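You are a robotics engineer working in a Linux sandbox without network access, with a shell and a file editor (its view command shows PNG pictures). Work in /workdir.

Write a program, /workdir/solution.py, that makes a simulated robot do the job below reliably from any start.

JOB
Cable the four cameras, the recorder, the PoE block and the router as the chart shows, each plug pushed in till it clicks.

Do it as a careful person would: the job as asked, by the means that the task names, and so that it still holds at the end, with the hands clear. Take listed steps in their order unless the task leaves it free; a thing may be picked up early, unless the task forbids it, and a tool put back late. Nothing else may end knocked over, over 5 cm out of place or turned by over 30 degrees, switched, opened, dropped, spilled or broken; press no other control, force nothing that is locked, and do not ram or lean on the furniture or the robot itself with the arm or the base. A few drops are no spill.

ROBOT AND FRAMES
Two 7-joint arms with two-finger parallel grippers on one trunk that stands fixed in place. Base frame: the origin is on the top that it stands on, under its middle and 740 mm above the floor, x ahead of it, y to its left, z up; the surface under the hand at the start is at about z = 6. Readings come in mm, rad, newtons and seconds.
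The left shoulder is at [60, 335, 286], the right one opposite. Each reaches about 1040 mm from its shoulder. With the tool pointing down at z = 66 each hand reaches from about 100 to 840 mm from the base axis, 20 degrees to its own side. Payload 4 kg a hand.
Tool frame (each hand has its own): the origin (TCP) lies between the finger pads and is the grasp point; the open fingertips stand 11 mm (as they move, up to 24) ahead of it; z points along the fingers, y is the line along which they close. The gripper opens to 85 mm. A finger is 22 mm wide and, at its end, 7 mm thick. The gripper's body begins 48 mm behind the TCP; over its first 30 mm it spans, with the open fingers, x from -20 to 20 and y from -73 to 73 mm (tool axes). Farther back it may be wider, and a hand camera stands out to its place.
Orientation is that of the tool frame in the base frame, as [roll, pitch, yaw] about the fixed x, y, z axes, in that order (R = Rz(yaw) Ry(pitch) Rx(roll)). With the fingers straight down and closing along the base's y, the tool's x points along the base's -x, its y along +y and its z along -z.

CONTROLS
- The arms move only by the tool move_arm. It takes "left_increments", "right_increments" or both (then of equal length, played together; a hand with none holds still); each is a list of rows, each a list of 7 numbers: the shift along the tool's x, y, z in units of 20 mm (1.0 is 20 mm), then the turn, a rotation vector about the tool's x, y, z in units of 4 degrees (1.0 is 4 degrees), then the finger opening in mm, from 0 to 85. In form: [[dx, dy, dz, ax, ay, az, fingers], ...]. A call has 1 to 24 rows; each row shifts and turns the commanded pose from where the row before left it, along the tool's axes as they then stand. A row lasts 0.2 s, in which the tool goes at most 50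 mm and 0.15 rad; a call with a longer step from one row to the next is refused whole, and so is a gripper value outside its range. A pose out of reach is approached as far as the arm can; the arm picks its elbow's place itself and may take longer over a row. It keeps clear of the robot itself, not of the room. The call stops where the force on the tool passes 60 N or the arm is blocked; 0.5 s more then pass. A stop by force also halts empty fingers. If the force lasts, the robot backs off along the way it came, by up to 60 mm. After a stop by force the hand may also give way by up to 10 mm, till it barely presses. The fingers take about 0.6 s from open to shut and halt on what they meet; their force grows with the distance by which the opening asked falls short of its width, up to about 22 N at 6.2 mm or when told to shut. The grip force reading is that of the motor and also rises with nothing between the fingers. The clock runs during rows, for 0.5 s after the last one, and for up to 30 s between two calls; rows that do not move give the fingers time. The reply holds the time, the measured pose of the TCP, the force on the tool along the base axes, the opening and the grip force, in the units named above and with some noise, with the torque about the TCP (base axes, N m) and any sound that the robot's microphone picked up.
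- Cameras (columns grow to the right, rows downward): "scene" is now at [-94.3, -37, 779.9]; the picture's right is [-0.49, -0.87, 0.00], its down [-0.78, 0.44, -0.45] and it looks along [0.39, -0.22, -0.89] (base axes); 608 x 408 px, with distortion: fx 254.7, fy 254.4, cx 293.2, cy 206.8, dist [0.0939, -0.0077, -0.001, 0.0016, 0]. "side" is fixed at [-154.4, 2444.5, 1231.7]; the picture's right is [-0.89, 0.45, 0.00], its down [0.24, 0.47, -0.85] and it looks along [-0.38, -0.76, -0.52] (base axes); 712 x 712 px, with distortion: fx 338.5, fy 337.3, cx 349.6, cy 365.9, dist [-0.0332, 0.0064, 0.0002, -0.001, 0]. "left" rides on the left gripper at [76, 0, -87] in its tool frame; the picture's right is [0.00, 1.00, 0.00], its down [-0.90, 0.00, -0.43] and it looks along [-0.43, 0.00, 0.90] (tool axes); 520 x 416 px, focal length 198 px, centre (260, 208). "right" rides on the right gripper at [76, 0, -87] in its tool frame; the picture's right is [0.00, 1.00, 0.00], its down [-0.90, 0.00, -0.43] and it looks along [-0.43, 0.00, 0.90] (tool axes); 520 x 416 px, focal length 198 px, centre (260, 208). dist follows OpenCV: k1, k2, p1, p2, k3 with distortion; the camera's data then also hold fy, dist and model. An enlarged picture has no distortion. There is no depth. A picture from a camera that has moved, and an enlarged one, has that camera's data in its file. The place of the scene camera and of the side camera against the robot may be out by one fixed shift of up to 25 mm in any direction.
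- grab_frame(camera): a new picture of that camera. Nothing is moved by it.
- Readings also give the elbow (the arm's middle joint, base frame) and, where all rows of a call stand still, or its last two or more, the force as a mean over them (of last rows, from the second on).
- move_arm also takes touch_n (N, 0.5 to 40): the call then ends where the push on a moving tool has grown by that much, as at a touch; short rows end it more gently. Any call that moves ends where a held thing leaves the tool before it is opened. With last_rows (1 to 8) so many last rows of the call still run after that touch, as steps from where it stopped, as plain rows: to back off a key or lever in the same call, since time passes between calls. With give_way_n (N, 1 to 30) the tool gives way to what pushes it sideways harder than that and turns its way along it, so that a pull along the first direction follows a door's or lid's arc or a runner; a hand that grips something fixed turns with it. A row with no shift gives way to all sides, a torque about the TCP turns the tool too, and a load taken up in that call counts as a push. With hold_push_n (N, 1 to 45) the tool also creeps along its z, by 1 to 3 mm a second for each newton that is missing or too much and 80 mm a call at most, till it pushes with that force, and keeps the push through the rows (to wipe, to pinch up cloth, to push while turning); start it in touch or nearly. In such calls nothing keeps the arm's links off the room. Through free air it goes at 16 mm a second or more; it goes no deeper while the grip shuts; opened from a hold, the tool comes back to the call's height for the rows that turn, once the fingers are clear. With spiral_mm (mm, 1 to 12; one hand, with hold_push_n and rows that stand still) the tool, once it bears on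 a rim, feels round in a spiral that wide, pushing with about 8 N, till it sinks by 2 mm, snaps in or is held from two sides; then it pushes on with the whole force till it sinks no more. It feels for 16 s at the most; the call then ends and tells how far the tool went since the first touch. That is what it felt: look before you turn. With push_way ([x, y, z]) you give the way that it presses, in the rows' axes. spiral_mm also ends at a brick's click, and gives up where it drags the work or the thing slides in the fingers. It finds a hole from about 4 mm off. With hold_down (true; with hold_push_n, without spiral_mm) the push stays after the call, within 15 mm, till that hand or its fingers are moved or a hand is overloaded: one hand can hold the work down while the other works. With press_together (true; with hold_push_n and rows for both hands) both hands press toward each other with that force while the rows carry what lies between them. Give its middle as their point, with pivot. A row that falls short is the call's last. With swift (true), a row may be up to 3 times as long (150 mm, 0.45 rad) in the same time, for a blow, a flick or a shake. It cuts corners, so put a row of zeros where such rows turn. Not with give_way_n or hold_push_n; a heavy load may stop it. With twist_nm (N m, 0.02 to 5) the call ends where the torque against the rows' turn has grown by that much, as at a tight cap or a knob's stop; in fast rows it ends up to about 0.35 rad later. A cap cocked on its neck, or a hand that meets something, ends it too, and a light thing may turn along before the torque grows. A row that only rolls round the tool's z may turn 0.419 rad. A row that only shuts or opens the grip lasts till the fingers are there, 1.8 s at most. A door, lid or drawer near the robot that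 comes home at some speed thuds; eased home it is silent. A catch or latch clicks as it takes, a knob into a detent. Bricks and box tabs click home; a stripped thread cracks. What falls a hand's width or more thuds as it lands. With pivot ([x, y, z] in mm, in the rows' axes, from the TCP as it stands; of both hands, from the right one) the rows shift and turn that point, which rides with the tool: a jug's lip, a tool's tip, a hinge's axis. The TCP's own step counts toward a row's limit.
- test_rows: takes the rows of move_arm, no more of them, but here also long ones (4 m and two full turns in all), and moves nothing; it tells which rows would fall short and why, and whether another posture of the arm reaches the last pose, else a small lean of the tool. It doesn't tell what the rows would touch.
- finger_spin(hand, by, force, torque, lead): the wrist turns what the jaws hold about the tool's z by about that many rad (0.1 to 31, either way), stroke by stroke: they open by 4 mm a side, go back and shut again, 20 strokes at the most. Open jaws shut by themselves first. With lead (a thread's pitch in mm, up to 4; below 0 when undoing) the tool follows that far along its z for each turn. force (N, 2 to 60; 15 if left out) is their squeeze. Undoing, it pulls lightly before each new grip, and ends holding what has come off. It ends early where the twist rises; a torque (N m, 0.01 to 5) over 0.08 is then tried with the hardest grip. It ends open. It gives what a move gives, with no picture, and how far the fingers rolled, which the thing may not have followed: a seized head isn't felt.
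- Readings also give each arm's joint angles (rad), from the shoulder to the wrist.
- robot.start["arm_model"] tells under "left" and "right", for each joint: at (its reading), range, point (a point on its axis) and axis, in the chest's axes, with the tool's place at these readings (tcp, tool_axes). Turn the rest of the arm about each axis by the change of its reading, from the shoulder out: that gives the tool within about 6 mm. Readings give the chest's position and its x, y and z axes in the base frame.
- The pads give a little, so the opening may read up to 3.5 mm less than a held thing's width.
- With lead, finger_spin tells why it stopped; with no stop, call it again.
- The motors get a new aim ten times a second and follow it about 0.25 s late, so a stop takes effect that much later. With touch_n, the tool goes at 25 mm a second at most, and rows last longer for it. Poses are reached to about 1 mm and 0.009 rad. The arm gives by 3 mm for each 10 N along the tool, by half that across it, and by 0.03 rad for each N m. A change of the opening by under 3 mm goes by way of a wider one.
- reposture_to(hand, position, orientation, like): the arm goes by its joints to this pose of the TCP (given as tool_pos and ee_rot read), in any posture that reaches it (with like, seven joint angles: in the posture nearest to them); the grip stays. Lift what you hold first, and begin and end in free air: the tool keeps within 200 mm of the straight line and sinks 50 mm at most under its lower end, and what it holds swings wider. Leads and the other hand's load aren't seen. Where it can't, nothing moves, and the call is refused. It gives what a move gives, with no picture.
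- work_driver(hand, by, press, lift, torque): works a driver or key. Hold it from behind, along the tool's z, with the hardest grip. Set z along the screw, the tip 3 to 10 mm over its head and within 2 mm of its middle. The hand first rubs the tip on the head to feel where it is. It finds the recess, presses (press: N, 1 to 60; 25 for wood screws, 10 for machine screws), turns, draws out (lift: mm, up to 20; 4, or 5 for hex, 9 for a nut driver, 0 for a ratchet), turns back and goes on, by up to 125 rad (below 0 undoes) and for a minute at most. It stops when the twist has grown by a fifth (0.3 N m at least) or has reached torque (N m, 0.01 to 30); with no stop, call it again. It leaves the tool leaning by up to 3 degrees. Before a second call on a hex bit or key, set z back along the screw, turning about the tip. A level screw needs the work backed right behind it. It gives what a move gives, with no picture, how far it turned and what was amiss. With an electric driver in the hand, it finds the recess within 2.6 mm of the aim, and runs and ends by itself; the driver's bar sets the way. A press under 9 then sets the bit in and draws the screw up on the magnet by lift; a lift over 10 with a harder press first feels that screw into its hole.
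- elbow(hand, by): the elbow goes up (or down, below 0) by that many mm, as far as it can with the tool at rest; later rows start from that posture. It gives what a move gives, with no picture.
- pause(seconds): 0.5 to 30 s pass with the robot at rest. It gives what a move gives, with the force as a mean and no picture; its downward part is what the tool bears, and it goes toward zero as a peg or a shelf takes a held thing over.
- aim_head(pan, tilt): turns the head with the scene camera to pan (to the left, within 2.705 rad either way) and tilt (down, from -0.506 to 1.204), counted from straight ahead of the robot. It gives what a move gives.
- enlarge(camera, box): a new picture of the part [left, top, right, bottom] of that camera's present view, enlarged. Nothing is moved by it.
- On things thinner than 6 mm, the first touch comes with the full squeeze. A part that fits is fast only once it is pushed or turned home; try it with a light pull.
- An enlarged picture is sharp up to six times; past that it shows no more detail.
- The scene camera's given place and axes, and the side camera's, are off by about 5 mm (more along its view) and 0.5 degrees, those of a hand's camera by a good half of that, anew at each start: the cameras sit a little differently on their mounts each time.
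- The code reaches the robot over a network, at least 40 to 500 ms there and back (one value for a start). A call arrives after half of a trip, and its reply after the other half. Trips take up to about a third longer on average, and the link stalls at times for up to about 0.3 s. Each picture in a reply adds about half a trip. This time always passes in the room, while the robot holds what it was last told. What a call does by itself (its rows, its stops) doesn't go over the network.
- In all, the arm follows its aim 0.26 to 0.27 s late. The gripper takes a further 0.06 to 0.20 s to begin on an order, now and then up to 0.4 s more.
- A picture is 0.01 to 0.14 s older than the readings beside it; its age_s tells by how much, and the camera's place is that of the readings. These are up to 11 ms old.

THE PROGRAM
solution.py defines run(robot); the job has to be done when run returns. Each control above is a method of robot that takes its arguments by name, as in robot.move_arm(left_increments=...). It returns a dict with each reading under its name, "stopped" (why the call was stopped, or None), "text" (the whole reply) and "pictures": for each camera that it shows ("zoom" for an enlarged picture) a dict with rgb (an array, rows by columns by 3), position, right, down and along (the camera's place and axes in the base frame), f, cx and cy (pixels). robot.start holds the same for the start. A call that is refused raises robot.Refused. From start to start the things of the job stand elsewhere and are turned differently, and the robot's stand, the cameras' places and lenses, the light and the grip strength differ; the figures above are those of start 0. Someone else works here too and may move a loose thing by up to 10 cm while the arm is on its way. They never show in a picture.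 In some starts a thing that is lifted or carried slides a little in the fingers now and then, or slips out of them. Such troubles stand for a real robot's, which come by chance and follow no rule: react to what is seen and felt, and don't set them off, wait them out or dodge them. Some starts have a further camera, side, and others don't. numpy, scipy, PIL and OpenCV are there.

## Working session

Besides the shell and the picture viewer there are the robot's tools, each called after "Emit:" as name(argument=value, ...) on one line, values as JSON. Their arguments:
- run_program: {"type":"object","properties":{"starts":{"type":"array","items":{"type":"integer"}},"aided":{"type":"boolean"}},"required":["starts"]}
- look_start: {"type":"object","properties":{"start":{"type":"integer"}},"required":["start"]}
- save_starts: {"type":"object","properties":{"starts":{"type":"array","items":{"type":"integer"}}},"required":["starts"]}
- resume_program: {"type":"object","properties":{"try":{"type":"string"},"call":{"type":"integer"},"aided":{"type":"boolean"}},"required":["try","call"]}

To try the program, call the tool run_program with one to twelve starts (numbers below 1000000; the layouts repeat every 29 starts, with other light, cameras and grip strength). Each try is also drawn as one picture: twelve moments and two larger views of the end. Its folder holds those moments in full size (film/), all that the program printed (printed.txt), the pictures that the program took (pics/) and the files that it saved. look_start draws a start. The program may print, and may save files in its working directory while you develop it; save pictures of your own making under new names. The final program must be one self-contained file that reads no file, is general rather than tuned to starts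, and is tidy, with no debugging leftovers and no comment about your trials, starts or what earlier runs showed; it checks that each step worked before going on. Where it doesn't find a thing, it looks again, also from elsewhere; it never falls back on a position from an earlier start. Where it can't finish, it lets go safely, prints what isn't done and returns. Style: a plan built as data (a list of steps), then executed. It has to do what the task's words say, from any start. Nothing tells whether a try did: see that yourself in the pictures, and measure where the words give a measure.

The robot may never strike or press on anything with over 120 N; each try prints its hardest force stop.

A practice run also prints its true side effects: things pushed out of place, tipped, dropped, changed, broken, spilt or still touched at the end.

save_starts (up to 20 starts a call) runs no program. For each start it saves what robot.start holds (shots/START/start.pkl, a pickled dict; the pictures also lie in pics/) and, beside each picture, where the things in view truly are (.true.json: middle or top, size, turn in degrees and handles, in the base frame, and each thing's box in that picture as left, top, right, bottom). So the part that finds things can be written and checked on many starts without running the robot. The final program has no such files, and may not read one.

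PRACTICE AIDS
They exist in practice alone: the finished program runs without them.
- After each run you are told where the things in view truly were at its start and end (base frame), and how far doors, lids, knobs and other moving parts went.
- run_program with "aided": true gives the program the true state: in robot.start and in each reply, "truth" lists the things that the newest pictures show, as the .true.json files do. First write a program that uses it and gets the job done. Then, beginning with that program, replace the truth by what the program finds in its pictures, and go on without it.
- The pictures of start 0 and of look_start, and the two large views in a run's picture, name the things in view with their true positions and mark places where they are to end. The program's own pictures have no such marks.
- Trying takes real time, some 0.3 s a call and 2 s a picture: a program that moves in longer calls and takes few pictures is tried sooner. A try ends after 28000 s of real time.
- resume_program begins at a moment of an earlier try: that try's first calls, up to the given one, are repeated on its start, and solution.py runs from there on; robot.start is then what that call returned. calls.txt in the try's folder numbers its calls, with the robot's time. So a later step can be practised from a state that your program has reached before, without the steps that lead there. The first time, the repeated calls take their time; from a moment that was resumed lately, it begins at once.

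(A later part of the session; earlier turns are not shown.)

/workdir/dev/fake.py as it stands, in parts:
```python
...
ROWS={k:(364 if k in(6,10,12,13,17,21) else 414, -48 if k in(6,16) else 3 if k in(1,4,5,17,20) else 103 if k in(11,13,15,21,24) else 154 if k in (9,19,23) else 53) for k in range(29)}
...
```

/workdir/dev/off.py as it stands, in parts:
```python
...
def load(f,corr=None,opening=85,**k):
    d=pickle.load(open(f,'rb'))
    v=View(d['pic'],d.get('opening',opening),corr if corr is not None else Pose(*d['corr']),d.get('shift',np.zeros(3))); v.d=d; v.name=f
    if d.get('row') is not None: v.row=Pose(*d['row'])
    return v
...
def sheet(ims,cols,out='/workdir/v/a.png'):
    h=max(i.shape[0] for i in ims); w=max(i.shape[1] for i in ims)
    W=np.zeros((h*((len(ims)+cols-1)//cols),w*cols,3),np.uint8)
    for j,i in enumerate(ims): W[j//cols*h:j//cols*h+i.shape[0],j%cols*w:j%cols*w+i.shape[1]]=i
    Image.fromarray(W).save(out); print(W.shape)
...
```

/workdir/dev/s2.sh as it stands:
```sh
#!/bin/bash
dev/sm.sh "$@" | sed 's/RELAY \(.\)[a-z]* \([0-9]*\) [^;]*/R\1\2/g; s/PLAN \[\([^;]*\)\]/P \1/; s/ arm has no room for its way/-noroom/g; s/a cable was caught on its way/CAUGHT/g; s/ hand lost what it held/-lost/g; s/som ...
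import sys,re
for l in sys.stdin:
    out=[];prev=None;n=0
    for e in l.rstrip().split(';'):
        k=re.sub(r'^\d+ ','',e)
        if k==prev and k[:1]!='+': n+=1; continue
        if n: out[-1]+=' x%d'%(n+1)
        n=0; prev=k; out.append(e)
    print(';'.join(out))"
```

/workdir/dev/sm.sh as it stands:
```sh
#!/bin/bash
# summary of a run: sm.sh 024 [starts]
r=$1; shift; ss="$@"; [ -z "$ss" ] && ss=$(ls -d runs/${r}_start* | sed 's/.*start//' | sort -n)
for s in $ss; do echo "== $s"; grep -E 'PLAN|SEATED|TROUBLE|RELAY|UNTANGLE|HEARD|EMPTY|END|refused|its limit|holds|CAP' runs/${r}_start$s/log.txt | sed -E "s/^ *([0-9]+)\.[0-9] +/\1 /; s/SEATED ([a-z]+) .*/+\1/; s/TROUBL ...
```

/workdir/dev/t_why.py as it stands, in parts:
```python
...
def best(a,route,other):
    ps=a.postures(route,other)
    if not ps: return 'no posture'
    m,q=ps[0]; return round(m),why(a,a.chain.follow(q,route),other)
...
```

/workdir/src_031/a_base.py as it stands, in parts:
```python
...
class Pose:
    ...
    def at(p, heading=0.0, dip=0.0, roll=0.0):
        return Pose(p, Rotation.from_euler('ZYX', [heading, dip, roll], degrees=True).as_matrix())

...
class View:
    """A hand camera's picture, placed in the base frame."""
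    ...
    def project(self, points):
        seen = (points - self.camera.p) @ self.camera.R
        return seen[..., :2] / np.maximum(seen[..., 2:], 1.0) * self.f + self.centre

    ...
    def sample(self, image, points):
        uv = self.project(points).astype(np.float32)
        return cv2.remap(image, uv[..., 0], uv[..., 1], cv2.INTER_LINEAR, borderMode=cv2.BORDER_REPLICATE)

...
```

Emit:
run_program(starts=[29,30,32,64,37,39,40,41,44,45,47,49])

```text
start 29: the program ran to its end; ended at 1653 s after 599 calls; force stops 0; side effects: none; picture: runs/031_start29/film.png
truly, at the start (base frame, mm): white patch lead middle [246.0, 79.0, 3.0]; first white patch plug middle [341.0, 128.0, 5.0], turned -88.0 degrees; second white patch plug middle [344.0, 36.0, 5.0], turned -88.0 degrees; red patch lead middle [193.0, -157.0, 4.0]; first red patch plug middle [294.0, -128.0, 5.0], turned -100.0 degrees; second red patch plug middle [281.0, -215.0, 12.0], turned -98.0 degrees; orange patch lead middle [152.0, 144.0, 5.0]; first orange patch plug middle [245.0, 199.0, 5.0], turned -84.0 degrees; second orange patch plug middle [252.0, 105.0, 5.0], turned -85.0 degrees; black patch lead middle [238.0, -410.0, 3.0]; first black patch plug middle [343.0, -423.0, 5.0], turned -123.0 degrees; second black patch plug middle [294.0, -501.0, 5.0], turned -123.0 degrees; purple patch lead middle [226.0, -43.0, 3.0]; first purple patch plug middle [327.0, -11.0, 5.0], turned -98.0 degrees; second purple patch plug middle [314.0, -102.0, 5.0], turned -98.0 degrees; pink patch lead middle [221.0, -271.0, 3.0]
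truly, at the end (base frame, mm): white patch lead middle [321.0, 155.0, 9.0]; first white patch plug middle [405.0, 257.0, 14.0], turned -90.0 degrees; second white patch plug middle [405.0, 53.0, 16.0], turned -90.0 degrees; red patch lead middle [317.0, 88.0, 12.0]; first red patch plug middle [416.0, 157.0, 12.0], turned -85.0 degrees; second red patch plug middle [405.0, 21.0, 16.0], turned -90.0 degrees; orange patch lead middle [323.0, 49.0, 7.0]; first orange patch plug middle [429.0, 113.0, 9.0], turned -80.0 degrees; second orange patch plug middle [405.0, -11.0, 16.0], turned -90.0 degrees; black patch lead middle [309.0, -143.0, 10.0]; first black patch plug middle [405.0, -107.0, 16.0], turned -90.0 degrees; second black patch plug middle [405.0, -179.0, 16.0], turned -90.0 degrees; purple patch lead middle [310.0, -262.0, 9.0]; first purple patch plug middle [405.0, -211.0, 16.0], turned -90.0 degrees; second purple patch plug middle [405.0, -313.0, 16.0], turned -90.0 degrees; pink patch lead middle [311.0, -414.0, 8.0]
all plugs are in

start 30: the program ran to its end; ended at 1279 s after 517 calls; force stops 0; side effects: none; picture: runs/031_start30/film.png
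truly, at the start (base frame, mm): white patch lead middle [265.0, -1.0, 6.0]; first white patch plug middle [370.0, -8.0, 5.0], turned -120.0 degrees; second white patch plug middle [325.0, -88.0, 5.0], turned -119.0 degrees; red patch lead middle [271.0, -231.0, 3.0]; first red patch plug middle [369.0, -188.0, 5.0], turned -93.0 degrees; second red patch plug middle [365.0, -280.0, 5.0], turned -92.0 degrees; orange patch lead middle [175.0, 131.0, 3.0]; first orange patch plug middle [280.0, 145.0, 5.0], turned -109.0 degrees; second orange patch plug middle [251.0, 57.0, 5.0], turned -108.0 degrees; black patch lead middle [286.0, -511.0, 3.0]; first black patch plug middle [387.0, -480.0, 5.0], turned -98.0 degrees; second black patch plug middle [374.0, -571.0, 5.0], turned -98.0 degrees; purple patch lead middle [262.0, -152.0, 5.0]; first purple patch plug middle [369.0, -147.0, 5.0], turned -113.0 degrees; second purple patch plug middle [331.0, -233.0, 5.0], turned -114.0 degrees; pink patch lead middle [206.0, -372.0, 3.0]
truly, at the end (base frame, mm): white patch lead middle [322.0, 105.0, 10.0]; first white patch plug middle [405.0, 207.0, 14.0], turned -90.0 degrees; second white patch plug middle [405.0, 3.0, 16.0], turned -90.0 degrees; red patch lead middle [325.0, 37.0, 10.0]; first red patch plug middle [433.0, 92.0, 9.0], turned -91.0 degrees; second red patch plug middle [405.0, -29.0, 16.0], turned -90.0 degrees; orange patch lead middle [320.0, 0.0, 9.0]; first orange patch plug middle [423.0, 54.0, 10.0], turned -91.0 degrees; second orange patch plug middle [405.0, -61.0, 16.0], turned -90.0 degrees; black patch lead middle [309.0, -193.0, 10.0]; first black patch plug middle [405.0, -157.0, 16.0], turned -90.0 degrees; second black patch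 plug middle [405.0, -229.0, 16.0], turned -90.0 degrees; purple patch lead middle [310.0, -312.0, 9.0]; first purple patch plug middle [405.0, -261.0, 16.0], turned -90.0 degrees; second purple patch plug middle [405.0, -363.0, 16.0], turned -90.0 degrees; pink patch lead middle [311.0, -464.0, 9.0]
all plugs are in

start 32: the program ran to its end; ended at 1170 s after 500 calls; force stops 0; side effects: none; picture: runs/031_start32/film.png
truly, at the start (base frame, mm): white patch lead middle [233.0, -32.0, 3.0]; first white patch plug middle [315.0, 36.0, 5.0], turned -76.0 degrees; second white patch plug middle [337.0, -53.0, 5.0], turned -76.0 degrees; red patch lead middle [154.0, -125.0, 7.0]; first red patch plug middle [227.0, -50.0, 7.0], turned -71.0 degrees; second red patch plug middle [261.0, -133.0, 5.0], turned -70.0 degrees; orange patch lead middle [228.0, 108.0, 3.0]; first orange patch plug middle [311.0, 174.0, 5.0], turned -77.0 degrees; second orange patch plug middle [331.0, 84.0, 5.0], turned -77.0 degrees; black patch lead middle [245.0, -395.0, 3.0]; first black patch plug middle [351.0, -407.0, 5.0], turned -122.0 degrees; second black patch plug middle [302.0, -485.0, 5.0], turned -122.0 degrees; purple patch lead middle [237.0, -57.0, 5.0]; first purple patch plug middle [341.0, -16.0, 5.0], turned -94.0 degrees; second purple patch plug middle [322.0, -128.0, 5.0], turned -104.0 degrees; pink patch lead middle [269.0, -260.0, 3.0]
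truly, at the end (base frame, mm): white patch lead middle [321.0, 155.0, 9.0]; first white patch plug middle [405.0, 257.0, 14.0], turned -90.0 degrees; second white patch plug middle [405.0, 53.0, 16.0], turned -90.0 degrees; red patch lead middle [323.0, 89.0, 10.0]; first red patch plug middle [428.0, 148.0, 9.0], turned -91.0 degrees; second red patch plug middle [405.0, 21.0, 16.0], turned -90.0 degrees; orange patch lead middle [320.0, 46.0, 7.0]; first orange patch plug middle [424.0, 96.0, 9.0], turned -91.0 degrees; second orange patch plug middle [405.0, -11.0, 16.0], turned -90.0 degrees; black patch lead middle [309.0, -143.0, 10.0]; first black patch plug middle [405.0, -107.0, 16.0], turned -90.0 degrees; second black patch plug middle [405.0, -179.0, 16.0], turned -90.0 degrees; purple patch lead middle [310.0, -262.0, 10.0]; first purple patch plug middle [405.0, -211.0, 16.0], turned -90.0 degrees; second purple patch plug middle [405.0, -313.0, 16.0], turned -90.0 degrees; pink patch lead middle [311.0, -414.0, 9.0]
all plugs are in

start 64: the program ran to its end; ended at 1200 s after 553 calls; force stops 0; side effects: none; picture: runs/031_start64/film.png
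truly, at the start (base frame, mm): white patch lead middle [226.0, -86.0, 3.0]; first white patch plug middle [324.0, -44.0, 5.0], turned -92.0 degrees; second white patch plug middle [321.0, -135.0, 5.0], turned -92.0 degrees; red patch lead middle [225.0, -362.0, 3.0]; first red patch plug middle [320.0, -313.0, 5.0], turned -89.0 degrees; second red patch plug middle [323.0, -405.0, 5.0], turned -88.0 degrees; orange patch lead middle [159.0, 145.0, 3.0]; first orange patch plug middle [259.0, 182.0, 5.0], turned -95.0 degrees; second orange patch plug middle [251.0, 90.0, 5.0], turned -95.0 degrees; black patch lead middle [243.0, -585.0, 3.0]; first black patch plug middle [330.0, -523.0, 5.0], turned -80.0 degrees; second black patch plug middle [346.0, -614.0, 5.0], turned -80.0 degrees; purple patch lead middle [183.0, -199.0, 3.0]; first purple patch plug middle [289.0, -188.0, 5.0], turned -110.0 degrees; second purple patch plug middle [258.0, -275.0, 5.0], turned -109.0 degrees; pink patch lead middle [175.0, -413.0, 5.0]
truly, at the end (base frame, mm): white patch lead middle [271.0, 55.0, 9.0]; first white patch plug middle [355.0, 157.0, 14.0], turned -90.0 degrees; second white patch plug middle [355.0, -47.0, 16.0], turned -90.0 degrees; red patch lead middle [264.0, -16.0, 11.0]; first red patch plug middle [361.0, 58.0, 12.0], turned -80.0 degrees; second red patch plug middle [355.0, -79.0, 16.0], turned -90.0 degrees; orange patch lead middle [274.0, -50.0, 7.0]; first orange patch plug middle [381.0, 14.0, 9.0], turned -80.0 degrees; second orange patch plug middle [355.0, -111.0, 16.0], turned -90.0 degrees; black patch lead middle [259.0, -243.0, 10.0]; first black patch plug middle [355.0, -207.0, 16.0], turned -90.0 degrees; second black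 patch plug middle [355.0, -279.0, 16.0], turned -90.0 degrees; purple patch lead middle [260.0, -362.0, 9.0]; first purple patch plug middle [355.0, -311.0, 16.0], turned -90.0 degrees; second purple patch plug middle [355.0, -413.0, 16.0], turned -90.0 degrees; pink patch lead middle [261.0, -515.0, 9.0]
all plugs are in

start 37: the program ran to its end; ended at 1357 s after 543 calls; force stops 0; side effects: none; picture: runs/031_start37/film.png
truly, at the start (base frame, mm): white patch lead middle [203.0, -23.0, 3.0]; first white patch plug middle [291.0, 36.0, 5.0], turned -83.0 degrees; second white patch plug middle [304.0, -55.0, 5.0], turned -82.0 degrees; red patch lead middle [238.0, -180.0, 3.0]; first red patch plug middle [332.0, -128.0, 5.0], turned -87.0 degrees; second red patch plug middle [337.0, -220.0, 5.0], turned -86.0 degrees; orange patch lead middle [272.0, 244.0, 3.0]; first orange patch plug middle [364.0, 297.0, 5.0], turned -85.0 degrees; second orange patch plug middle [372.0, 206.0, 5.0], turned -85.0 degrees; black patch lead middle [211.0, -415.0, 5.0]; first black patch plug middle [315.0, -436.0, 5.0], turned -127.0 degrees; second black patch plug middle [260.0, -509.0, 5.0], turned -127.0 degrees; purple patch lead middle [206.0, 23.0, 5.0]; first purple patch plug middle [297.0, 79.0, 5.0], turned -84.0 degrees; second purple patch plug middle [307.0, -14.0, 5.0], turned -85.0 degrees; pink patch lead middle [214.0, -324.0, 5.0]
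truly, at the end (base frame, mm): white patch lead middle [321.0, 155.0, 10.0]; first white patch plug middle [405.0, 257.0, 14.0], turned -90.0 degrees; second white patch plug middle [405.0, 53.0, 16.0], turned -90.0 degrees; red patch lead middle [315.0, 80.0, 9.0]; first red patch plug middle [415.0, 144.0, 9.0], turned -84.0 degrees; second red patch plug middle [405.0, 21.0, 16.0], turned -90.0 degrees; orange patch lead middle [320.0, 46.0, 7.0]; first orange patch plug middle [424.0, 97.0, 9.0], turned -90.0 degrees; second orange patch plug middle [405.0, -11.0, 16.0], turned -90.0 degrees; black patch lead middle [309.0, -139.0, 10.0]; first black patch plug middle [405.0, -107.0, 16.0], turned -90.0 degrees; second black patch plug middle [405.0, -179.0, 16.0], turned -90.0 degrees; purple patch lead middle [310.0, -262.0, 9.0]; first purple patch plug middle [405.0, -211.0, 16.0], turned -90.0 degrees; second purple patch plug middle [405.0, -313.0, 16.0], turned -90.0 degrees; pink patch lead middle [311.0, -414.0, 9.0]
all plugs are in

start 39: the program ran to its end; ended at 1778 s after 731 calls; force stops 0; side effects: none; picture: runs/031_start39/film.png
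truly, at the start (base frame, mm): white patch lead middle [188.0, 105.0, 3.0]; first white patch plug middle [290.0, 136.0, 5.0], turned -99.0 degrees; second white patch plug middle [276.0, 45.0, 5.0], turned -99.0 degrees; red patch lead middle [110.0, -111.0, 5.0]; first red patch plug middle [204.0, -60.0, 5.0], turned -87.0 degrees; second red patch plug middle [208.0, -153.0, 5.0], turned -88.0 degrees; orange patch lead middle [161.0, 206.0, 3.0]; first orange patch plug middle [226.0, 290.0, 5.0], turned -64.0 degrees; second orange patch plug middle [267.0, 208.0, 5.0], turned -64.0 degrees; black patch lead middle [170.0, -457.0, 3.0]; first black patch plug middle [276.0, -443.0, 5.0], turned -108.0 degrees; second black patch plug middle [247.0, -531.0, 5.0], turned -108.0 degrees; purple patch lead middle [156.0, -39.0, 3.0]; first purple patch plug middle [258.0, -6.0, 5.0], turned -97.0 degrees; second purple patch plug middle [245.0, -97.0, 5.0], turned -97.0 degrees; pink patch lead middle [200.0, -237.0, 3.0]
truly, at the end (base frame, mm): white patch lead middle [271.0, 155.0, 9.0]; first white patch plug middle [355.0, 257.0, 14.0], turned -90.0 degrees; second white patch plug middle [355.0, 53.0, 16.0], turned -90.0 degrees; red patch lead middle [266.0, 86.0, 10.0]; first red patch plug middle [364.0, 158.0, 10.0], turned -81.0 degrees; second red patch plug middle [355.0, 21.0, 16.0], turned -90.0 degrees; orange patch lead middle [273.0, 52.0, 7.0]; first orange patch plug middle [379.0, 116.0, 9.0], turned -82.0 degrees; second orange patch plug middle [355.0, -11.0, 16.0], turned -90.0 degrees; black patch lead middle [259.0, -143.0, 10.0]; first black patch plug middle [355.0, -107.0, 16.0], turned -90.0 degrees; second black patch plug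 middle [355.0, -179.0, 16.0], turned -90.0 degrees; purple patch lead middle [260.0, -262.0, 11.0]; first purple patch plug middle [355.0, -211.0, 16.0], turned -90.0 degrees; second purple patch plug middle [355.0, -313.0, 16.0], turned -90.0 degrees; pink patch lead middle [261.0, -414.0, 9.0]
all plugs are in

start 40: the program ran to its end; ended at 1254 s after 512 calls; force stops 0; side effects: none; picture: runs/031_start40/film.png
truly, at the start (base frame, mm): white patch lead middle [175.0, 37.0, 5.0]; first white patch plug middle [269.0, 85.0, 5.0], turned -89.0 degrees; second white patch plug middle [272.0, -6.0, 5.0], turned -88.0 degrees; red patch lead middle [276.0, -183.0, 5.0]; first red patch plug middle [347.0, -100.0, 5.0], turned -66.0 degrees; second red patch plug middle [382.0, -191.0, 5.0], turned -68.0 degrees; orange patch lead middle [165.0, 206.0, 3.0]; first orange patch plug middle [270.0, 224.0, 5.0], turned -106.0 degrees; second orange patch plug middle [245.0, 135.0, 5.0], turned -106.0 degrees; black patch lead middle [237.0, -433.0, 3.0]; first black patch plug middle [325.0, -373.0, 5.0], turned -82.0 degrees; second black patch plug middle [338.0, -464.0, 5.0], turned -82.0 degrees; purple patch lead middle [218.0, -3.0, 3.0]; first purple patch plug middle [315.0, 41.0, 5.0], turned -91.0 degrees; second purple patch plug middle [314.0, -51.0, 5.0], turned -91.0 degrees; pink patch lead middle [268.0, -266.0, 5.0]
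truly, at the end (base frame, mm): white patch lead middle [321.0, 205.0, 9.0]; first white patch plug middle [405.0, 307.0, 14.0], turned -90.0 degrees; second white patch plug middle [405.0, 103.0, 16.0], turned -90.0 degrees; red patch lead middle [320.0, 135.0, 12.0]; first red patch plug middle [422.0, 202.0, 12.0], turned -83.0 degrees; second red patch plug middle [405.0, 71.0, 16.0], turned -90.0 degrees; orange patch lead middle [321.0, 97.0, 7.0]; first orange patch plug middle [427.0, 159.0, 9.0], turned -80.0 degrees; second orange patch plug middle [405.0, 39.0, 16.0], turned -90.0 degrees; black patch lead middle [309.0, -93.0, 10.0]; first black patch plug middle [405.0, -57.0, 16.0], turned -90.0 degrees; second black patch plug middle [405.0, -129.0, 16.0], turned -90.0 degrees; purple patch lead middle [310.0, -212.0, 9.0]; first purple patch plug middle [405.0, -161.0, 16.0], turned -90.0 degrees; second purple patch plug middle [405.0, -263.0, 16.0], turned -90.0 degrees; pink patch lead middle [311.0, -363.0, 9.0]
all plugs are in

start 41: the program ran to its end; ended at 1218 s after 527 calls; force stops 0; side effects: none; picture: runs/031_start41/film.png
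truly, at the start (base frame, mm): white patch lead middle [236.0, 122.0, 3.0]; first white patch plug middle [348.0, 143.0, 5.0], turned -113.0 degrees; second white patch plug middle [311.0, 58.0, 5.0], turned -113.0 degrees; red patch lead middle [148.0, -76.0, 5.0]; first red patch plug middle [250.0, -45.0, 5.0], turned -98.0 degrees; second red patch plug middle [235.0, -136.0, 5.0], turned -98.0 degrees; orange patch lead middle [170.0, 202.0, 3.0]; first orange patch plug middle [259.0, 262.0, 5.0], turned -81.0 degrees; second orange patch plug middle [272.0, 171.0, 5.0], turned -81.0 degrees; black patch lead middle [160.0, -441.0, 3.0]; first black patch plug middle [261.0, -407.0, 5.0], turned -97.0 degrees; second black patch plug middle [250.0, -498.0, 5.0], turned -97.0 degrees; purple patch lead middle [205.0, -56.0, 3.0]; first purple patch plug middle [291.0, 5.0, 5.0], turned -81.0 degrees; second purple patch plug middle [307.0, -86.0, 5.0], turned -81.0 degrees; pink patch lead middle [176.0, -198.0, 3.0]
truly, at the end (base frame, mm): white patch lead middle [272.0, 148.0, 9.0]; first white patch plug middle [355.0, 257.0, 14.0], turned -90.0 degrees; second white patch plug middle [355.0, 53.0, 16.0], turned -90.0 degrees; red patch lead middle [270.0, 82.0, 12.0]; first red patch plug middle [375.0, 143.0, 11.0], turned -84.0 degrees; second red patch plug middle [355.0, 21.0, 16.0], turned -90.0 degrees; orange patch lead middle [270.0, 46.0, 9.0]; first orange patch plug middle [374.0, 103.0, 10.0], turned -87.0 degrees; second orange patch plug middle [355.0, -11.0, 16.0], turned -90.0 degrees; black patch lead middle [259.0, -143.0, 10.0]; first black patch plug middle [355.0, -107.0, 16.0], turned -90.0 degrees; second black patch plug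 middle [355.0, -179.0, 16.0], turned -90.0 degrees; purple patch lead middle [260.0, -262.0, 9.0]; first purple patch plug middle [355.0, -211.0, 16.0], turned -90.0 degrees; second purple patch plug middle [355.0, -313.0, 16.0], turned -90.0 degrees; pink patch lead middle [261.0, -414.0, 9.0]
all plugs are in

start 44: the program ran to its end; ended at 1405 s after 556 calls; force stops 0; side effects: none; picture: runs/031_start44/film.png
truly, at the start (base frame, mm): white patch lead middle [230.0, 57.0, 3.0]; first white patch plug middle [323.0, 109.0, 5.0], turned -87.0 degrees; second white patch plug middle [328.0, 17.0, 5.0], turned -87.0 degrees; red patch lead middle [257.0, -202.0, 5.0]; first red patch plug middle [354.0, -158.0, 5.0], turned -92.0 degrees; second red patch plug middle [353.0, -251.0, 5.0], turned -92.0 degrees; orange patch lead middle [203.0, 204.0, 3.0]; first orange patch plug middle [305.0, 233.0, 5.0], turned -100.0 degrees; second orange patch plug middle [290.0, 143.0, 5.0], turned -100.0 degrees; black patch lead middle [159.0, -441.0, 3.0]; first black patch plug middle [223.0, -355.0, 5.0], turned -62.0 degrees; second black patch plug middle [266.0, -437.0, 5.0], turned -62.0 degrees; purple patch lead middle [198.0, 29.0, 5.0]; first purple patch plug middle [300.0, 61.0, 5.0], turned -98.0 degrees; second purple patch plug middle [287.0, -31.0, 5.0], turned -98.0 degrees; pink patch lead middle [193.0, -177.0, 3.0]
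truly, at the end (base frame, mm): white patch lead middle [321.0, 205.0, 10.0]; first white patch plug middle [405.0, 307.0, 14.0], turned -90.0 degrees; second white patch plug middle [405.0, 103.0, 16.0], turned -90.0 degrees; red patch lead middle [319.0, 139.0, 8.0]; first red patch plug middle [421.0, 207.0, 9.0], turned -86.0 degrees; second red patch plug middle [405.0, 71.0, 16.0], turned -90.0 degrees; orange patch lead middle [324.0, 101.0, 7.0]; first orange patch plug middle [430.0, 168.0, 10.0], turned -80.0 degrees; second orange patch plug middle [405.0, 39.0, 16.0], turned -90.0 degrees; black patch lead middle [309.0, -93.0, 10.0]; first black patch plug middle [405.0, -57.0, 16.0], turned -90.0 degrees; second black patch plug middle [405.0, -129.0, 16.0], turned -90.0 degrees; purple patch lead middle [310.0, -212.0, 9.0]; first purple patch plug middle [405.0, -161.0, 16.0], turned -90.0 degrees; second purple patch plug middle [405.0, -263.0, 16.0], turned -90.0 degrees; pink patch lead middle [311.0, -364.0, 9.0]
all plugs are in

start 45: the program ran to its end; ended at 1413 s after 662 calls; force stops 0; side effects: none; picture: runs/031_start45/film.png
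truly, at the start (base frame, mm): white patch lead middle [159.0, -129.0, 4.0]; first white patch plug middle [247.0, -68.0, 5.0], turned -82.0 degrees; second white patch plug middle [261.0, -164.0, 5.0], turned -83.0 degrees; red patch lead middle [276.0, -208.0, 6.0]; first red patch plug middle [361.0, -145.0, 5.0], turned -79.0 degrees; second red patch plug middle [379.0, -235.0, 5.0], turned -79.0 degrees; orange patch lead middle [247.0, 133.0, 3.0]; first orange patch plug middle [341.0, 183.0, 5.0], turned -88.0 degrees; second orange patch plug middle [345.0, 91.0, 5.0], turned -88.0 degrees; black patch lead middle [169.0, -531.0, 3.0]; first black patch plug middle [275.0, -517.0, 5.0], turned -108.0 degrees; second black patch plug middle [247.0, -604.0, 5.0], turned -108.0 degrees; purple patch lead middle [259.0, -78.0, 3.0]; first purple patch plug middle [329.0, 3.0, 5.0], turned -66.0 degrees; second purple patch plug middle [366.0, -81.0, 5.0], turned -66.0 degrees; pink patch lead middle [179.0, -289.0, 3.0]
truly, at the end (base frame, mm): white patch lead middle [321.0, 55.0, 11.0]; first white patch plug middle [405.0, 157.0, 14.0], turned -90.0 degrees; second white patch plug middle [405.0, -47.0, 16.0], turned -90.0 degrees; red patch lead middle [326.0, -9.0, 10.0]; first red patch plug middle [431.0, 55.0, 9.0], turned -89.0 degrees; second red patch plug middle [405.0, -79.0, 16.0], turned -90.0 degrees; orange patch lead middle [323.0, -50.0, 8.0]; first orange patch plug middle [430.0, 15.0, 10.0], turned -81.0 degrees; second orange patch plug middle [405.0, -111.0, 16.0], turned -90.0 degrees; black patch lead middle [309.0, -243.0, 10.0]; first black patch plug middle [405.0, -207.0, 16.0], turned -90.0 degrees; second black patch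 plug middle [405.0, -279.0, 16.0], turned -90.0 degrees; purple patch lead middle [310.0, -362.0, 9.0]; first purple patch plug middle [405.0, -311.0, 16.0], turned -90.0 degrees; second purple patch plug middle [405.0, -413.0, 16.0], turned -90.0 degrees; pink patch lead middle [311.0, -514.0, 9.0]
all plugs are in

start 47: the program ran to its end; ended at 1238 s after 522 calls; force stops 0; side effects: none; picture: runs/031_start47/film.png
truly, at the start (base frame, mm): white patch lead middle [226.0, 46.0, 5.0]; first white patch plug middle [334.0, 47.0, 5.0], turned -115.0 degrees; second white patch plug middle [290.0, -40.0, 5.0], turned -118.0 degrees; red patch lead middle [195.0, -161.0, 4.0]; first red patch plug middle [302.0, -148.0, 5.0], turned -109.0 degrees; second red patch plug middle [269.0, -237.0, 5.0], turned -109.0 degrees; orange patch lead middle [245.0, 175.0, 3.0]; first orange patch plug middle [301.0, 266.0, 5.0], turned -57.0 degrees; second orange patch plug middle [351.0, 189.0, 5.0], turned -57.0 degrees; black patch lead middle [214.0, -473.0, 3.0]; first black patch plug middle [300.0, -409.0, 5.0], turned -79.0 degrees; second black patch plug middle [317.0, -499.0, 5.0], turned -79.0 degrees; purple patch lead middle [277.0, -50.0, 3.0]; first purple patch plug middle [375.0, -9.0, 5.0], turned -93.0 degrees; second purple patch plug middle [371.0, -101.0, 5.0], turned -92.0 degrees; pink patch lead middle [264.0, -258.0, 3.0]
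truly, at the end (base frame, mm): white patch lead middle [321.0, 155.0, 9.0]; first white patch plug middle [405.0, 257.0, 14.0], turned -90.0 degrees; second white patch plug middle [405.0, 53.0, 16.0], turned -90.0 degrees; red patch lead middle [324.0, 90.0, 11.0]; first red patch plug middle [430.0, 149.0, 10.0], turned -91.0 degrees; second red patch plug middle [405.0, 21.0, 16.0], turned -90.0 degrees; orange patch lead middle [320.0, 48.0, 9.0]; first orange patch plug middle [424.0, 112.0, 10.0], turned -84.0 degrees; second orange patch plug middle [405.0, -11.0, 16.0], turned -90.0 degrees; black patch lead middle [309.0, -143.0, 10.0]; first black patch plug middle [405.0, -107.0, 16.0], turned -90.0 degrees; second black patch plug middle [405.0, -179.0, 16.0], turned -90.0 degrees; purple patch lead middle [310.0, -256.0, 8.0]; first purple patch plug middle [405.0, -211.0, 16.0], turned -90.0 degrees; second purple patch plug middle [405.0, -313.0, 16.0], turned -90.0 degrees; pink patch lead middle [311.0, -414.0, 9.0]
all plugs are in

start 49: the program ran to its end; ended at 1161 s after 543 calls; force stops 0; side effects: none; picture: runs/031_start49/film.png
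truly, at the start (base frame, mm): white patch lead middle [205.0, 63.0, 3.0]; first white patch plug middle [302.0, 107.0, 5.0], turned -92.0 degrees; second white patch plug middle [300.0, 15.0, 5.0], turned -91.0 degrees; red patch lead middle [251.0, -158.0, 3.0]; first red patch plug middle [357.0, -146.0, 5.0], turned -109.0 degrees; second red patch plug middle [327.0, -233.0, 5.0], turned -109.0 degrees; orange patch lead middle [219.0, 199.0, 3.0]; first orange patch plug middle [319.0, 236.0, 5.0], turned -96.0 degrees; second orange patch plug middle [310.0, 144.0, 5.0], turned -95.0 degrees; black patch lead middle [186.0, -520.0, 3.0]; first black patch plug middle [287.0, -486.0, 5.0], turned -97.0 degrees; second black patch plug middle [276.0, -577.0, 5.0], turned -97.0 degrees; purple patch lead middle [229.0, -48.0, 5.0]; first purple patch plug middle [336.0, -61.0, 5.0], turned -123.0 degrees; second purple patch plug middle [281.0, -144.0, 5.0], turned -126.0 degrees; pink patch lead middle [195.0, -366.0, 3.0]
truly, at the end (base frame, mm): white patch lead middle [321.0, 105.0, 9.0]; first white patch plug middle [405.0, 207.0, 14.0], turned -90.0 degrees; second white patch plug middle [405.0, 3.0, 16.0], turned -90.0 degrees; red patch lead middle [314.0, 37.0, 10.0]; first red patch plug middle [410.0, 106.0, 10.0], turned -87.0 degrees; second red patch plug middle [405.0, -29.0, 16.0], turned -90.0 degrees; orange patch lead middle [321.0, 2.0, 7.0]; first orange patch plug middle [426.0, 65.0, 9.0], turned -82.0 degrees; second orange patch plug middle [405.0, -61.0, 16.0], turned -90.0 degrees; black patch lead middle [309.0, -193.0, 10.0]; first black patch plug middle [405.0, -157.0, 16.0], turned -90.0 degrees; second black patch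 plug middle [405.0, -229.0, 16.0], turned -90.0 degrees; purple patch lead middle [310.0, -312.0, 9.0]; first purple patch plug middle [405.0, -261.0, 16.0], turned -90.0 degrees; second purple patch plug middle [405.0, -363.0, 16.0], turned -90.0 degrees; pink patch lead middle [311.0, -464.0, 9.0]
all plugs are in
```

```bash
cd /workdir; dev/s2.sh 031 | sed 's/[0-9]* +[a-z]*;//g' | cut -c1-600; ls runs/031_start29 runs/031_start29/film | grep -v pkl; cat runs/031_start29/printed.txt
```

```text
== 29
154 P white 3.0 orange 4.0 pink 0.0 red 9.4 purple 0.0 black 3.0;250 ! inway;276 ! white-gone;310 Rr13;469 ! right-lost;888 holds [11.32 0.08 0.81] [1.3 0.6 0.9] 0;993 ! CAUGHT x2;1653 END [];
== 30
131 P white 0.0 orange 4.0 purple 0.0 red 13.3 black 0.0 pink 0.0;624 Rr13 x2;1279 END [];
== 32
150 P purple 4.1 orange 0.0 white 0.0 red 9.4 black 0.0 pink 1.6;1170 END [];
== 37
161 P orange 0.0 red 5.4 black 2.4 purple 1.5 white 6.0 pink 0.9;319 ! left-lost;1356 END [];
== 39
143 P orange 4.7 white 1.5 red 9.4 purple 0.0 black 0.0 pink 2.5;221 holds [12.78 0.04 -0.65] [-0.3 -0.8 -3.9] 1;596 HEARD thud;596 ! left-lost;1229 ! inway x2;1311 Rr5;1323 ! inway x2;1416 Rr5;1430 ! inway x2;1543 Rr5;1777 END [];
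== 40
156 P orange 0.0 white 0.0 red 15.3 purple 0.0 black 0.0 pink 0.0;248 holds [11.66 0.03 0.83] [-0.4 -0.1 0.2] 0;1253 END [];
== 41
138 P white 0.0 orange 5.5 red 9.4 pink 0.0 purple 0.0 black 3.0;1217 END [];
== 44
167 P orange 0.0 red 6.1 purple 0.0 white 6.1 black 0.0 pink 1.5;884 Rr13 x2;1405 END [];
== 45
124 P orange 1.0 white 3.9 purple 1.5 red 9.4 black 0.0 pink 0.9;250 ! inway;406 ! inway x2;676 holds [12.56 0.02 -0.03] [0.6 -0.2 0.9] 0;706 ! right-lost;998 ! inway;1025 Rr13;1412 END [];
== 47
134 P orange 0.0 white 0.0 red 10.3 purple 0.0 black 0.0 pink 0.0;593 holds [12.66 -0.17 -0.31] [7.2 0.9 -4.9] 1;764 ! CAUGHT;1237 END [];
== 49
132 P purple 0.0 orange 0.0 white 1.5 red 9.4 black 0.0 pink 0.0;1160 END [];
== 64
139 P orange 0.0 white 0.2 pink 0.6 red 9.4 purple 0.0 black 3.0;1199 END [];
runs/031_start29:
calls.txt
film
film.png
log.txt
pics
printed.txt
solution.py

runs/031_start29/film:
00_0s.png
01_46s.png
02_108s.png
03_169s.png
04_253s.png
05_367s.png
06_577s.png
07_806s.png
08_1004s.png
09_1175s.png
10_1468s.png
11_1653s.png
all plugs are in
```

View /workdir/runs/031_start39/film.png

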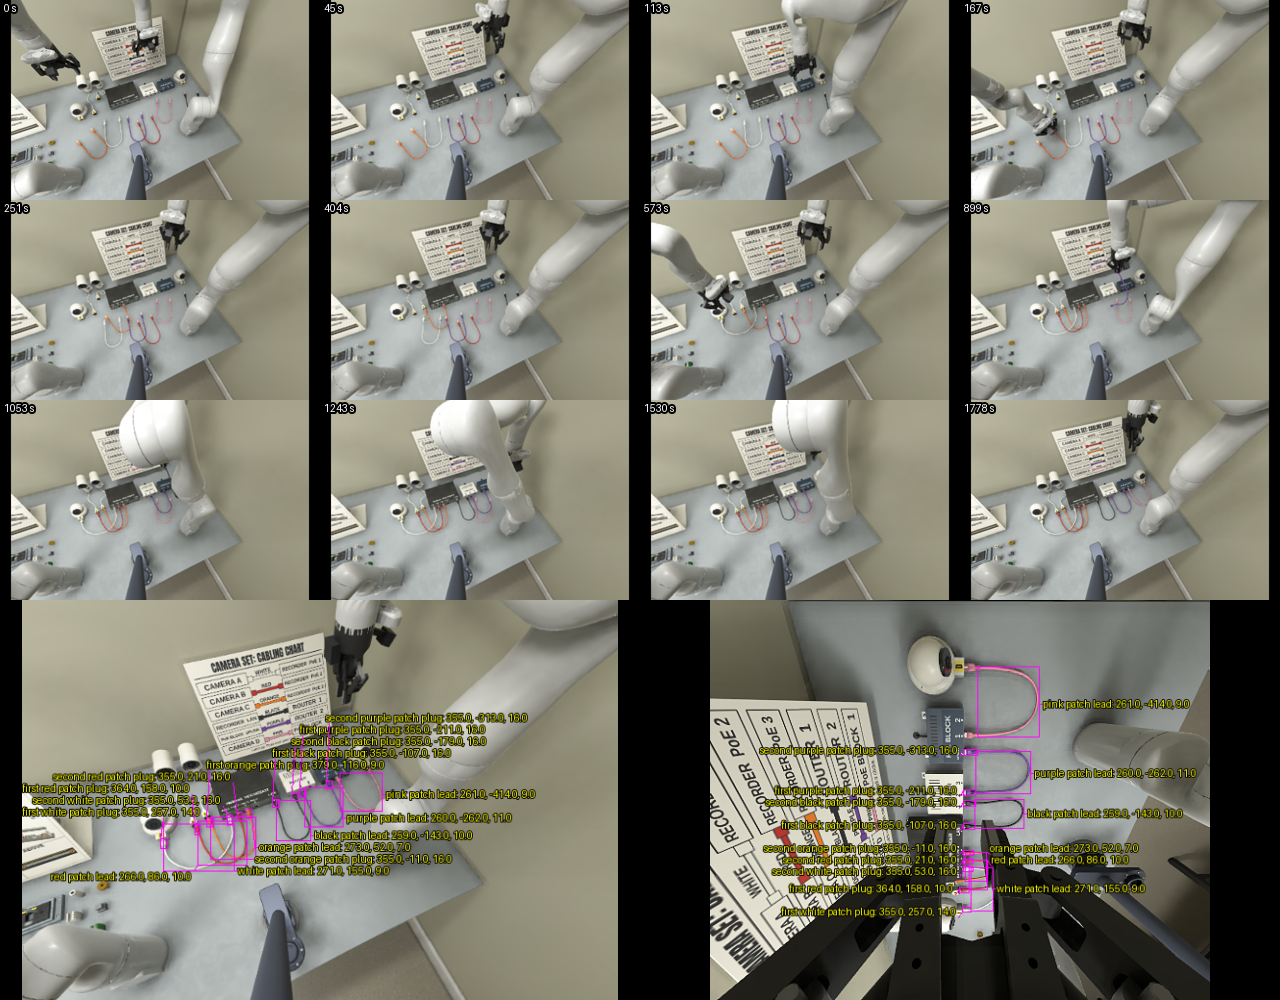

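```bash
cd /workdir; for a in "29 868 892" "40 228 252" "45 655 680" "47 575 600" "39 205 226"; do set -- $a; echo == $1; awk -v a=$2 -v b=$3 '$1>=a && $1<=b' runs/031_start$1/log.txt | grep -v "travel\|#" | sed 's/force on changed by as much as was asked; commanded pose now lies on row.s line, as far along as got//' | cut -c1-150; done
```

```text
== 29
 870.2 held red <0.9 0.2 -0.3 | 0.3 -7.7 0.0> 0.75 0.91 front 8.11
 870.2 opening <0.0 0.1 0.4 | -0.0 -0.0 0.0> 0.42
 875.7    stopped right  <389.3 21.6 39.7 | 179.7 -17.1 -180.0> [-0.9, -1.2, 0.1]
 875.7 poke [0.0, 0.0] [0.67, 0.48, 0.22] [-0.9, -1.2, 0.1] 0
 878.9    stopped right  <389.3 21.5 39.3 | 179.7 -17.1 -180.0> [-2.4, 0.2, 0.0]
 878.9 poke [-0.2, -0.4] [0.67, 0.38, -0.18] [-2.4, 0.2, 0.0] 0
 883.5    stopped right  <401.3 20.9 40.0 | 179.7 -16.9 180.0> [-0.5, 0.1, -0.1]
 883.5 poke [-0.4, 0.2] [12.76, -0.2, 0.63] [-0.5, 0.1, -0.1] 0
 885.5 harder [13.35, -0.03, 0.69] [-7.4, -0.1, 2.8] 0
 888.8    stopped right  <399.7 21.3 40.0 | 179.4 -16.5 179.9> [1.3, 0.6, 0.9]
 888.8 holds [11.32, 0.08, 0.81] [1.3, 0.6, 0.9] 0
== 40
 230.0    stopped left  <389.8 39.2 38.2 | 179.8 -16.3 -180.0> [-0.9, -0.2, 0.9]
 230.0 poke [0.0, 0.0] [0.79, 0.14, -0.88] [-0.9, -0.2, 0.9] 0
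 233.0    stopped left  <389.9 39.5 38.2 | 179.6 -16.5 179.9> [-0.4, 0.5, 0.0]
 233.0 poke [0.0, 0.2] [0.8, 0.39, -0.99] [-0.4, 0.5, 0.0] 0
 236.0    stopped left  <389.9 39.5 38.6 | 179.9 -16.3 179.9> [-1.1, -0.8, -1.0]
 236.0 poke [0.0, 0.4] [0.87, 0.52, -0.51] [-1.1, -0.8, -1.0] 0
 239.1    stopped left  <389.8 39.4 38.6 | 179.9 -15.9 179.9> [-2.0, -0.6, -0.2]
 239.1 poke [0.0, 0.4] [0.93, 0.42, -0.32] [-2.0, -0.6, -0.2] 0
 243.6    stopped left  <402.5 39.2 39.6 | 179.8 -15.8 179.9> [-1.2, -0.6, -0.1]
 243.6 poke [-0.2, 0.6] [13.67, 0.16, 0.73] [-1.2, -0.6, -0.1] 0
 245.2 harder [13.92, 0.11, 0.64] [-8.0, 0.4, 1.4] 0
 248.1    stopped left  <400.4 39.0 39.6 | -179.8 -15.6 -179.6> [-0.4, -0.1, 0.2]
 248.1 holds [11.66, 0.03, 0.83] [-0.4, -0.1, 0.2] 0
== 45
 655.5    stopped right  <388.7 -78.6 38.6 | -179.8 -9.5 -179.9> [-0.4, 1.2, -0.7]
 655.5 poke [0.2, 0.8] [0.64, 0.24, 0.71] [-0.4, 1.2, -0.7] 0
 658.5    stopped right  <388.8 -79.2 36.6 | -179.7 -9.5 -179.6> [-0.9, 0.2, -0.6]
 658.5 poke [0.4, -1.0] [0.74, -0.4, -1.29] [-0.9, 0.2, -0.6] 0
 661.4    stopped right  <388.7 -77.9 36.4 | -179.8 -9.4 -179.9> [-0.7, 0.5, 0.3]
 661.4 poke [0.6, -0.8] [0.69, 0.94, -1.44] [-0.7, 0.5, 0.3] 0
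 663.4 held red <0.8 -0.1 0.1 | 0.0 -7.2 0.2> 0.75 0.89 front 9.15
 663.4 opening <0.0 0.3 -0.1 | 0.0 -0.0 0.0> 0.2
 668.0    stopped right  <391.5 -77.8 37.2 | -179.8 -16.7 -179.8> [-1.0, 0.3, 0.6]
 668.0 poke [0.4, -0.4] [1.59, 0.91, -1.16] [-1.0, 0.3, 0.6] 0
 672.2    stopped right  <402.0 -78.4 38.1 | 179.7 -16.8 -179.8> [0.3, -0.9, 0.1]
 672.2 poke [0.4, 0.0] [12.07, 0.1, -0.28] [0.3, -0.9, 0.1] 0
 673.8 harder [13.01, 0.15, -0.33] [-9.7, -1.6, 2.4] 0
 676.1    stopped right  <402.1 -78.6 37.9 | 179.9 -15.8 -180.0> [0.6, -0.2, 0.9]
 676.1 holds [12.56, 0.02, -0.03] [0.6, -0.2, 0.9] 0
== 47
 579.9 held red <0.8 0.1 -0.2 | -0.1 -7.0 -0.1> 0.73 0.92 front 7.4
 579.9 opening <0.0 0.2 -0.1 | -0.0 -0.0 0.0> 0.56
 584.9    stopped right  <389.3 21.5 39.5 | -179.8 -12.0 179.9> [-1.7, -0.8, -0.5]
 584.9 poke [0.0, 0.0] [0.86, 0.28, -0.21] [-1.7, -0.8, -0.5] 0
 588.9 poke [-0.2, 0.6] [13.14, 0.14, 0.96] [-4.8, 0.4, 0.9] 0
 590.4 harder [13.77, -0.02, 0.78] [-11.0, -1.6, 2.6] 0
 593.0    SHORT right <388.2 21.1 40.3 | -179.9 -11.9 179.9> <400.6 21.0 38.8 | -179.9 -10.7 179.5> [0.58, 0.85, -0.23, 1.54, 0.05, 0.9, 2.36]
 593.0 holds [12.66, -0.17, -0.31] [7.2, 0.9, -4.9] 1
 598.6 SEATED red recorder PoE 2
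 598.6 ADVANCE red ['camera B'] call 246
== 39
 207.8 held orange <0.6 0.1 -0.0 | 0.2 -5.4 -0.0> 0.75 0.88 front 7.64
 207.8 opening <0.0 0.4 0.4 | -0.0 -0.0 0.0> 0.52
 212.9    stopped left  <339.2 -10.3 39.2 | 179.8 -15.6 180.0> [-1.9, 0.2, -0.8]
 212.9 poke [0.0, 0.0] [0.98, 0.36, -0.47] [-1.9, 0.2, -0.8] 0
 217.2 poke [0.0, 0.4] [13.62, -0.59, -0.02] [-4.9, -0.5, -0.9] 0
 218.9 harder [13.81, -0.27, -0.05] [-12.9, -1.1, 1.9] 0
 221.6    stopped left  <350.4 -10.7 38.3 | -179.9 -14.1 -179.9> [-0.3, -0.8, -3.9]
 221.6 holds [12.78, 0.04, -0.65] [-0.3, -0.8, -3.9] 1
```

```bash
cd /workdir; python3 - <<'E'
exec(open('/workdir/dev/fake.py').read())
ims=[]
for k in range(29):
    d=pickle.load(open(f'shots/{k}/start.pkl','rb')); best=None
    row=Pose.at((*ROWS[k],0))
    for cam in ('right','left','scene'):
        p=d['pictures'][cam]; v=View(p,85)
        j,i=np.meshgrid(np.arange(330),np.arange(200))
        P=row(np.stack([205+ (330-i*1.6)*0.3, -20-j*1.55, 330-i*1.6],-1))
        uv=v.project(P); ok=((uv>0).all(-1)&(uv<np.array(v.rgb.shape[1::-1])).all(-1)).mean()
        s=ok*(np.ptp(uv[100,:,0])+np.ptp(uv[100,:,1]))**.3
        if best is None or s>best[0]: best=(s,v.sample(v.rgb,P),cam)
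    I=Image.fromarray(best[1]); ImageDraw.Draw(I).text((2,2),f'{k} {best[2]}',fill=(255,0,0)); ims.append(np.array(I))
sheet(ims,5)
E
```

```text
(1200, 1650, 3)
```

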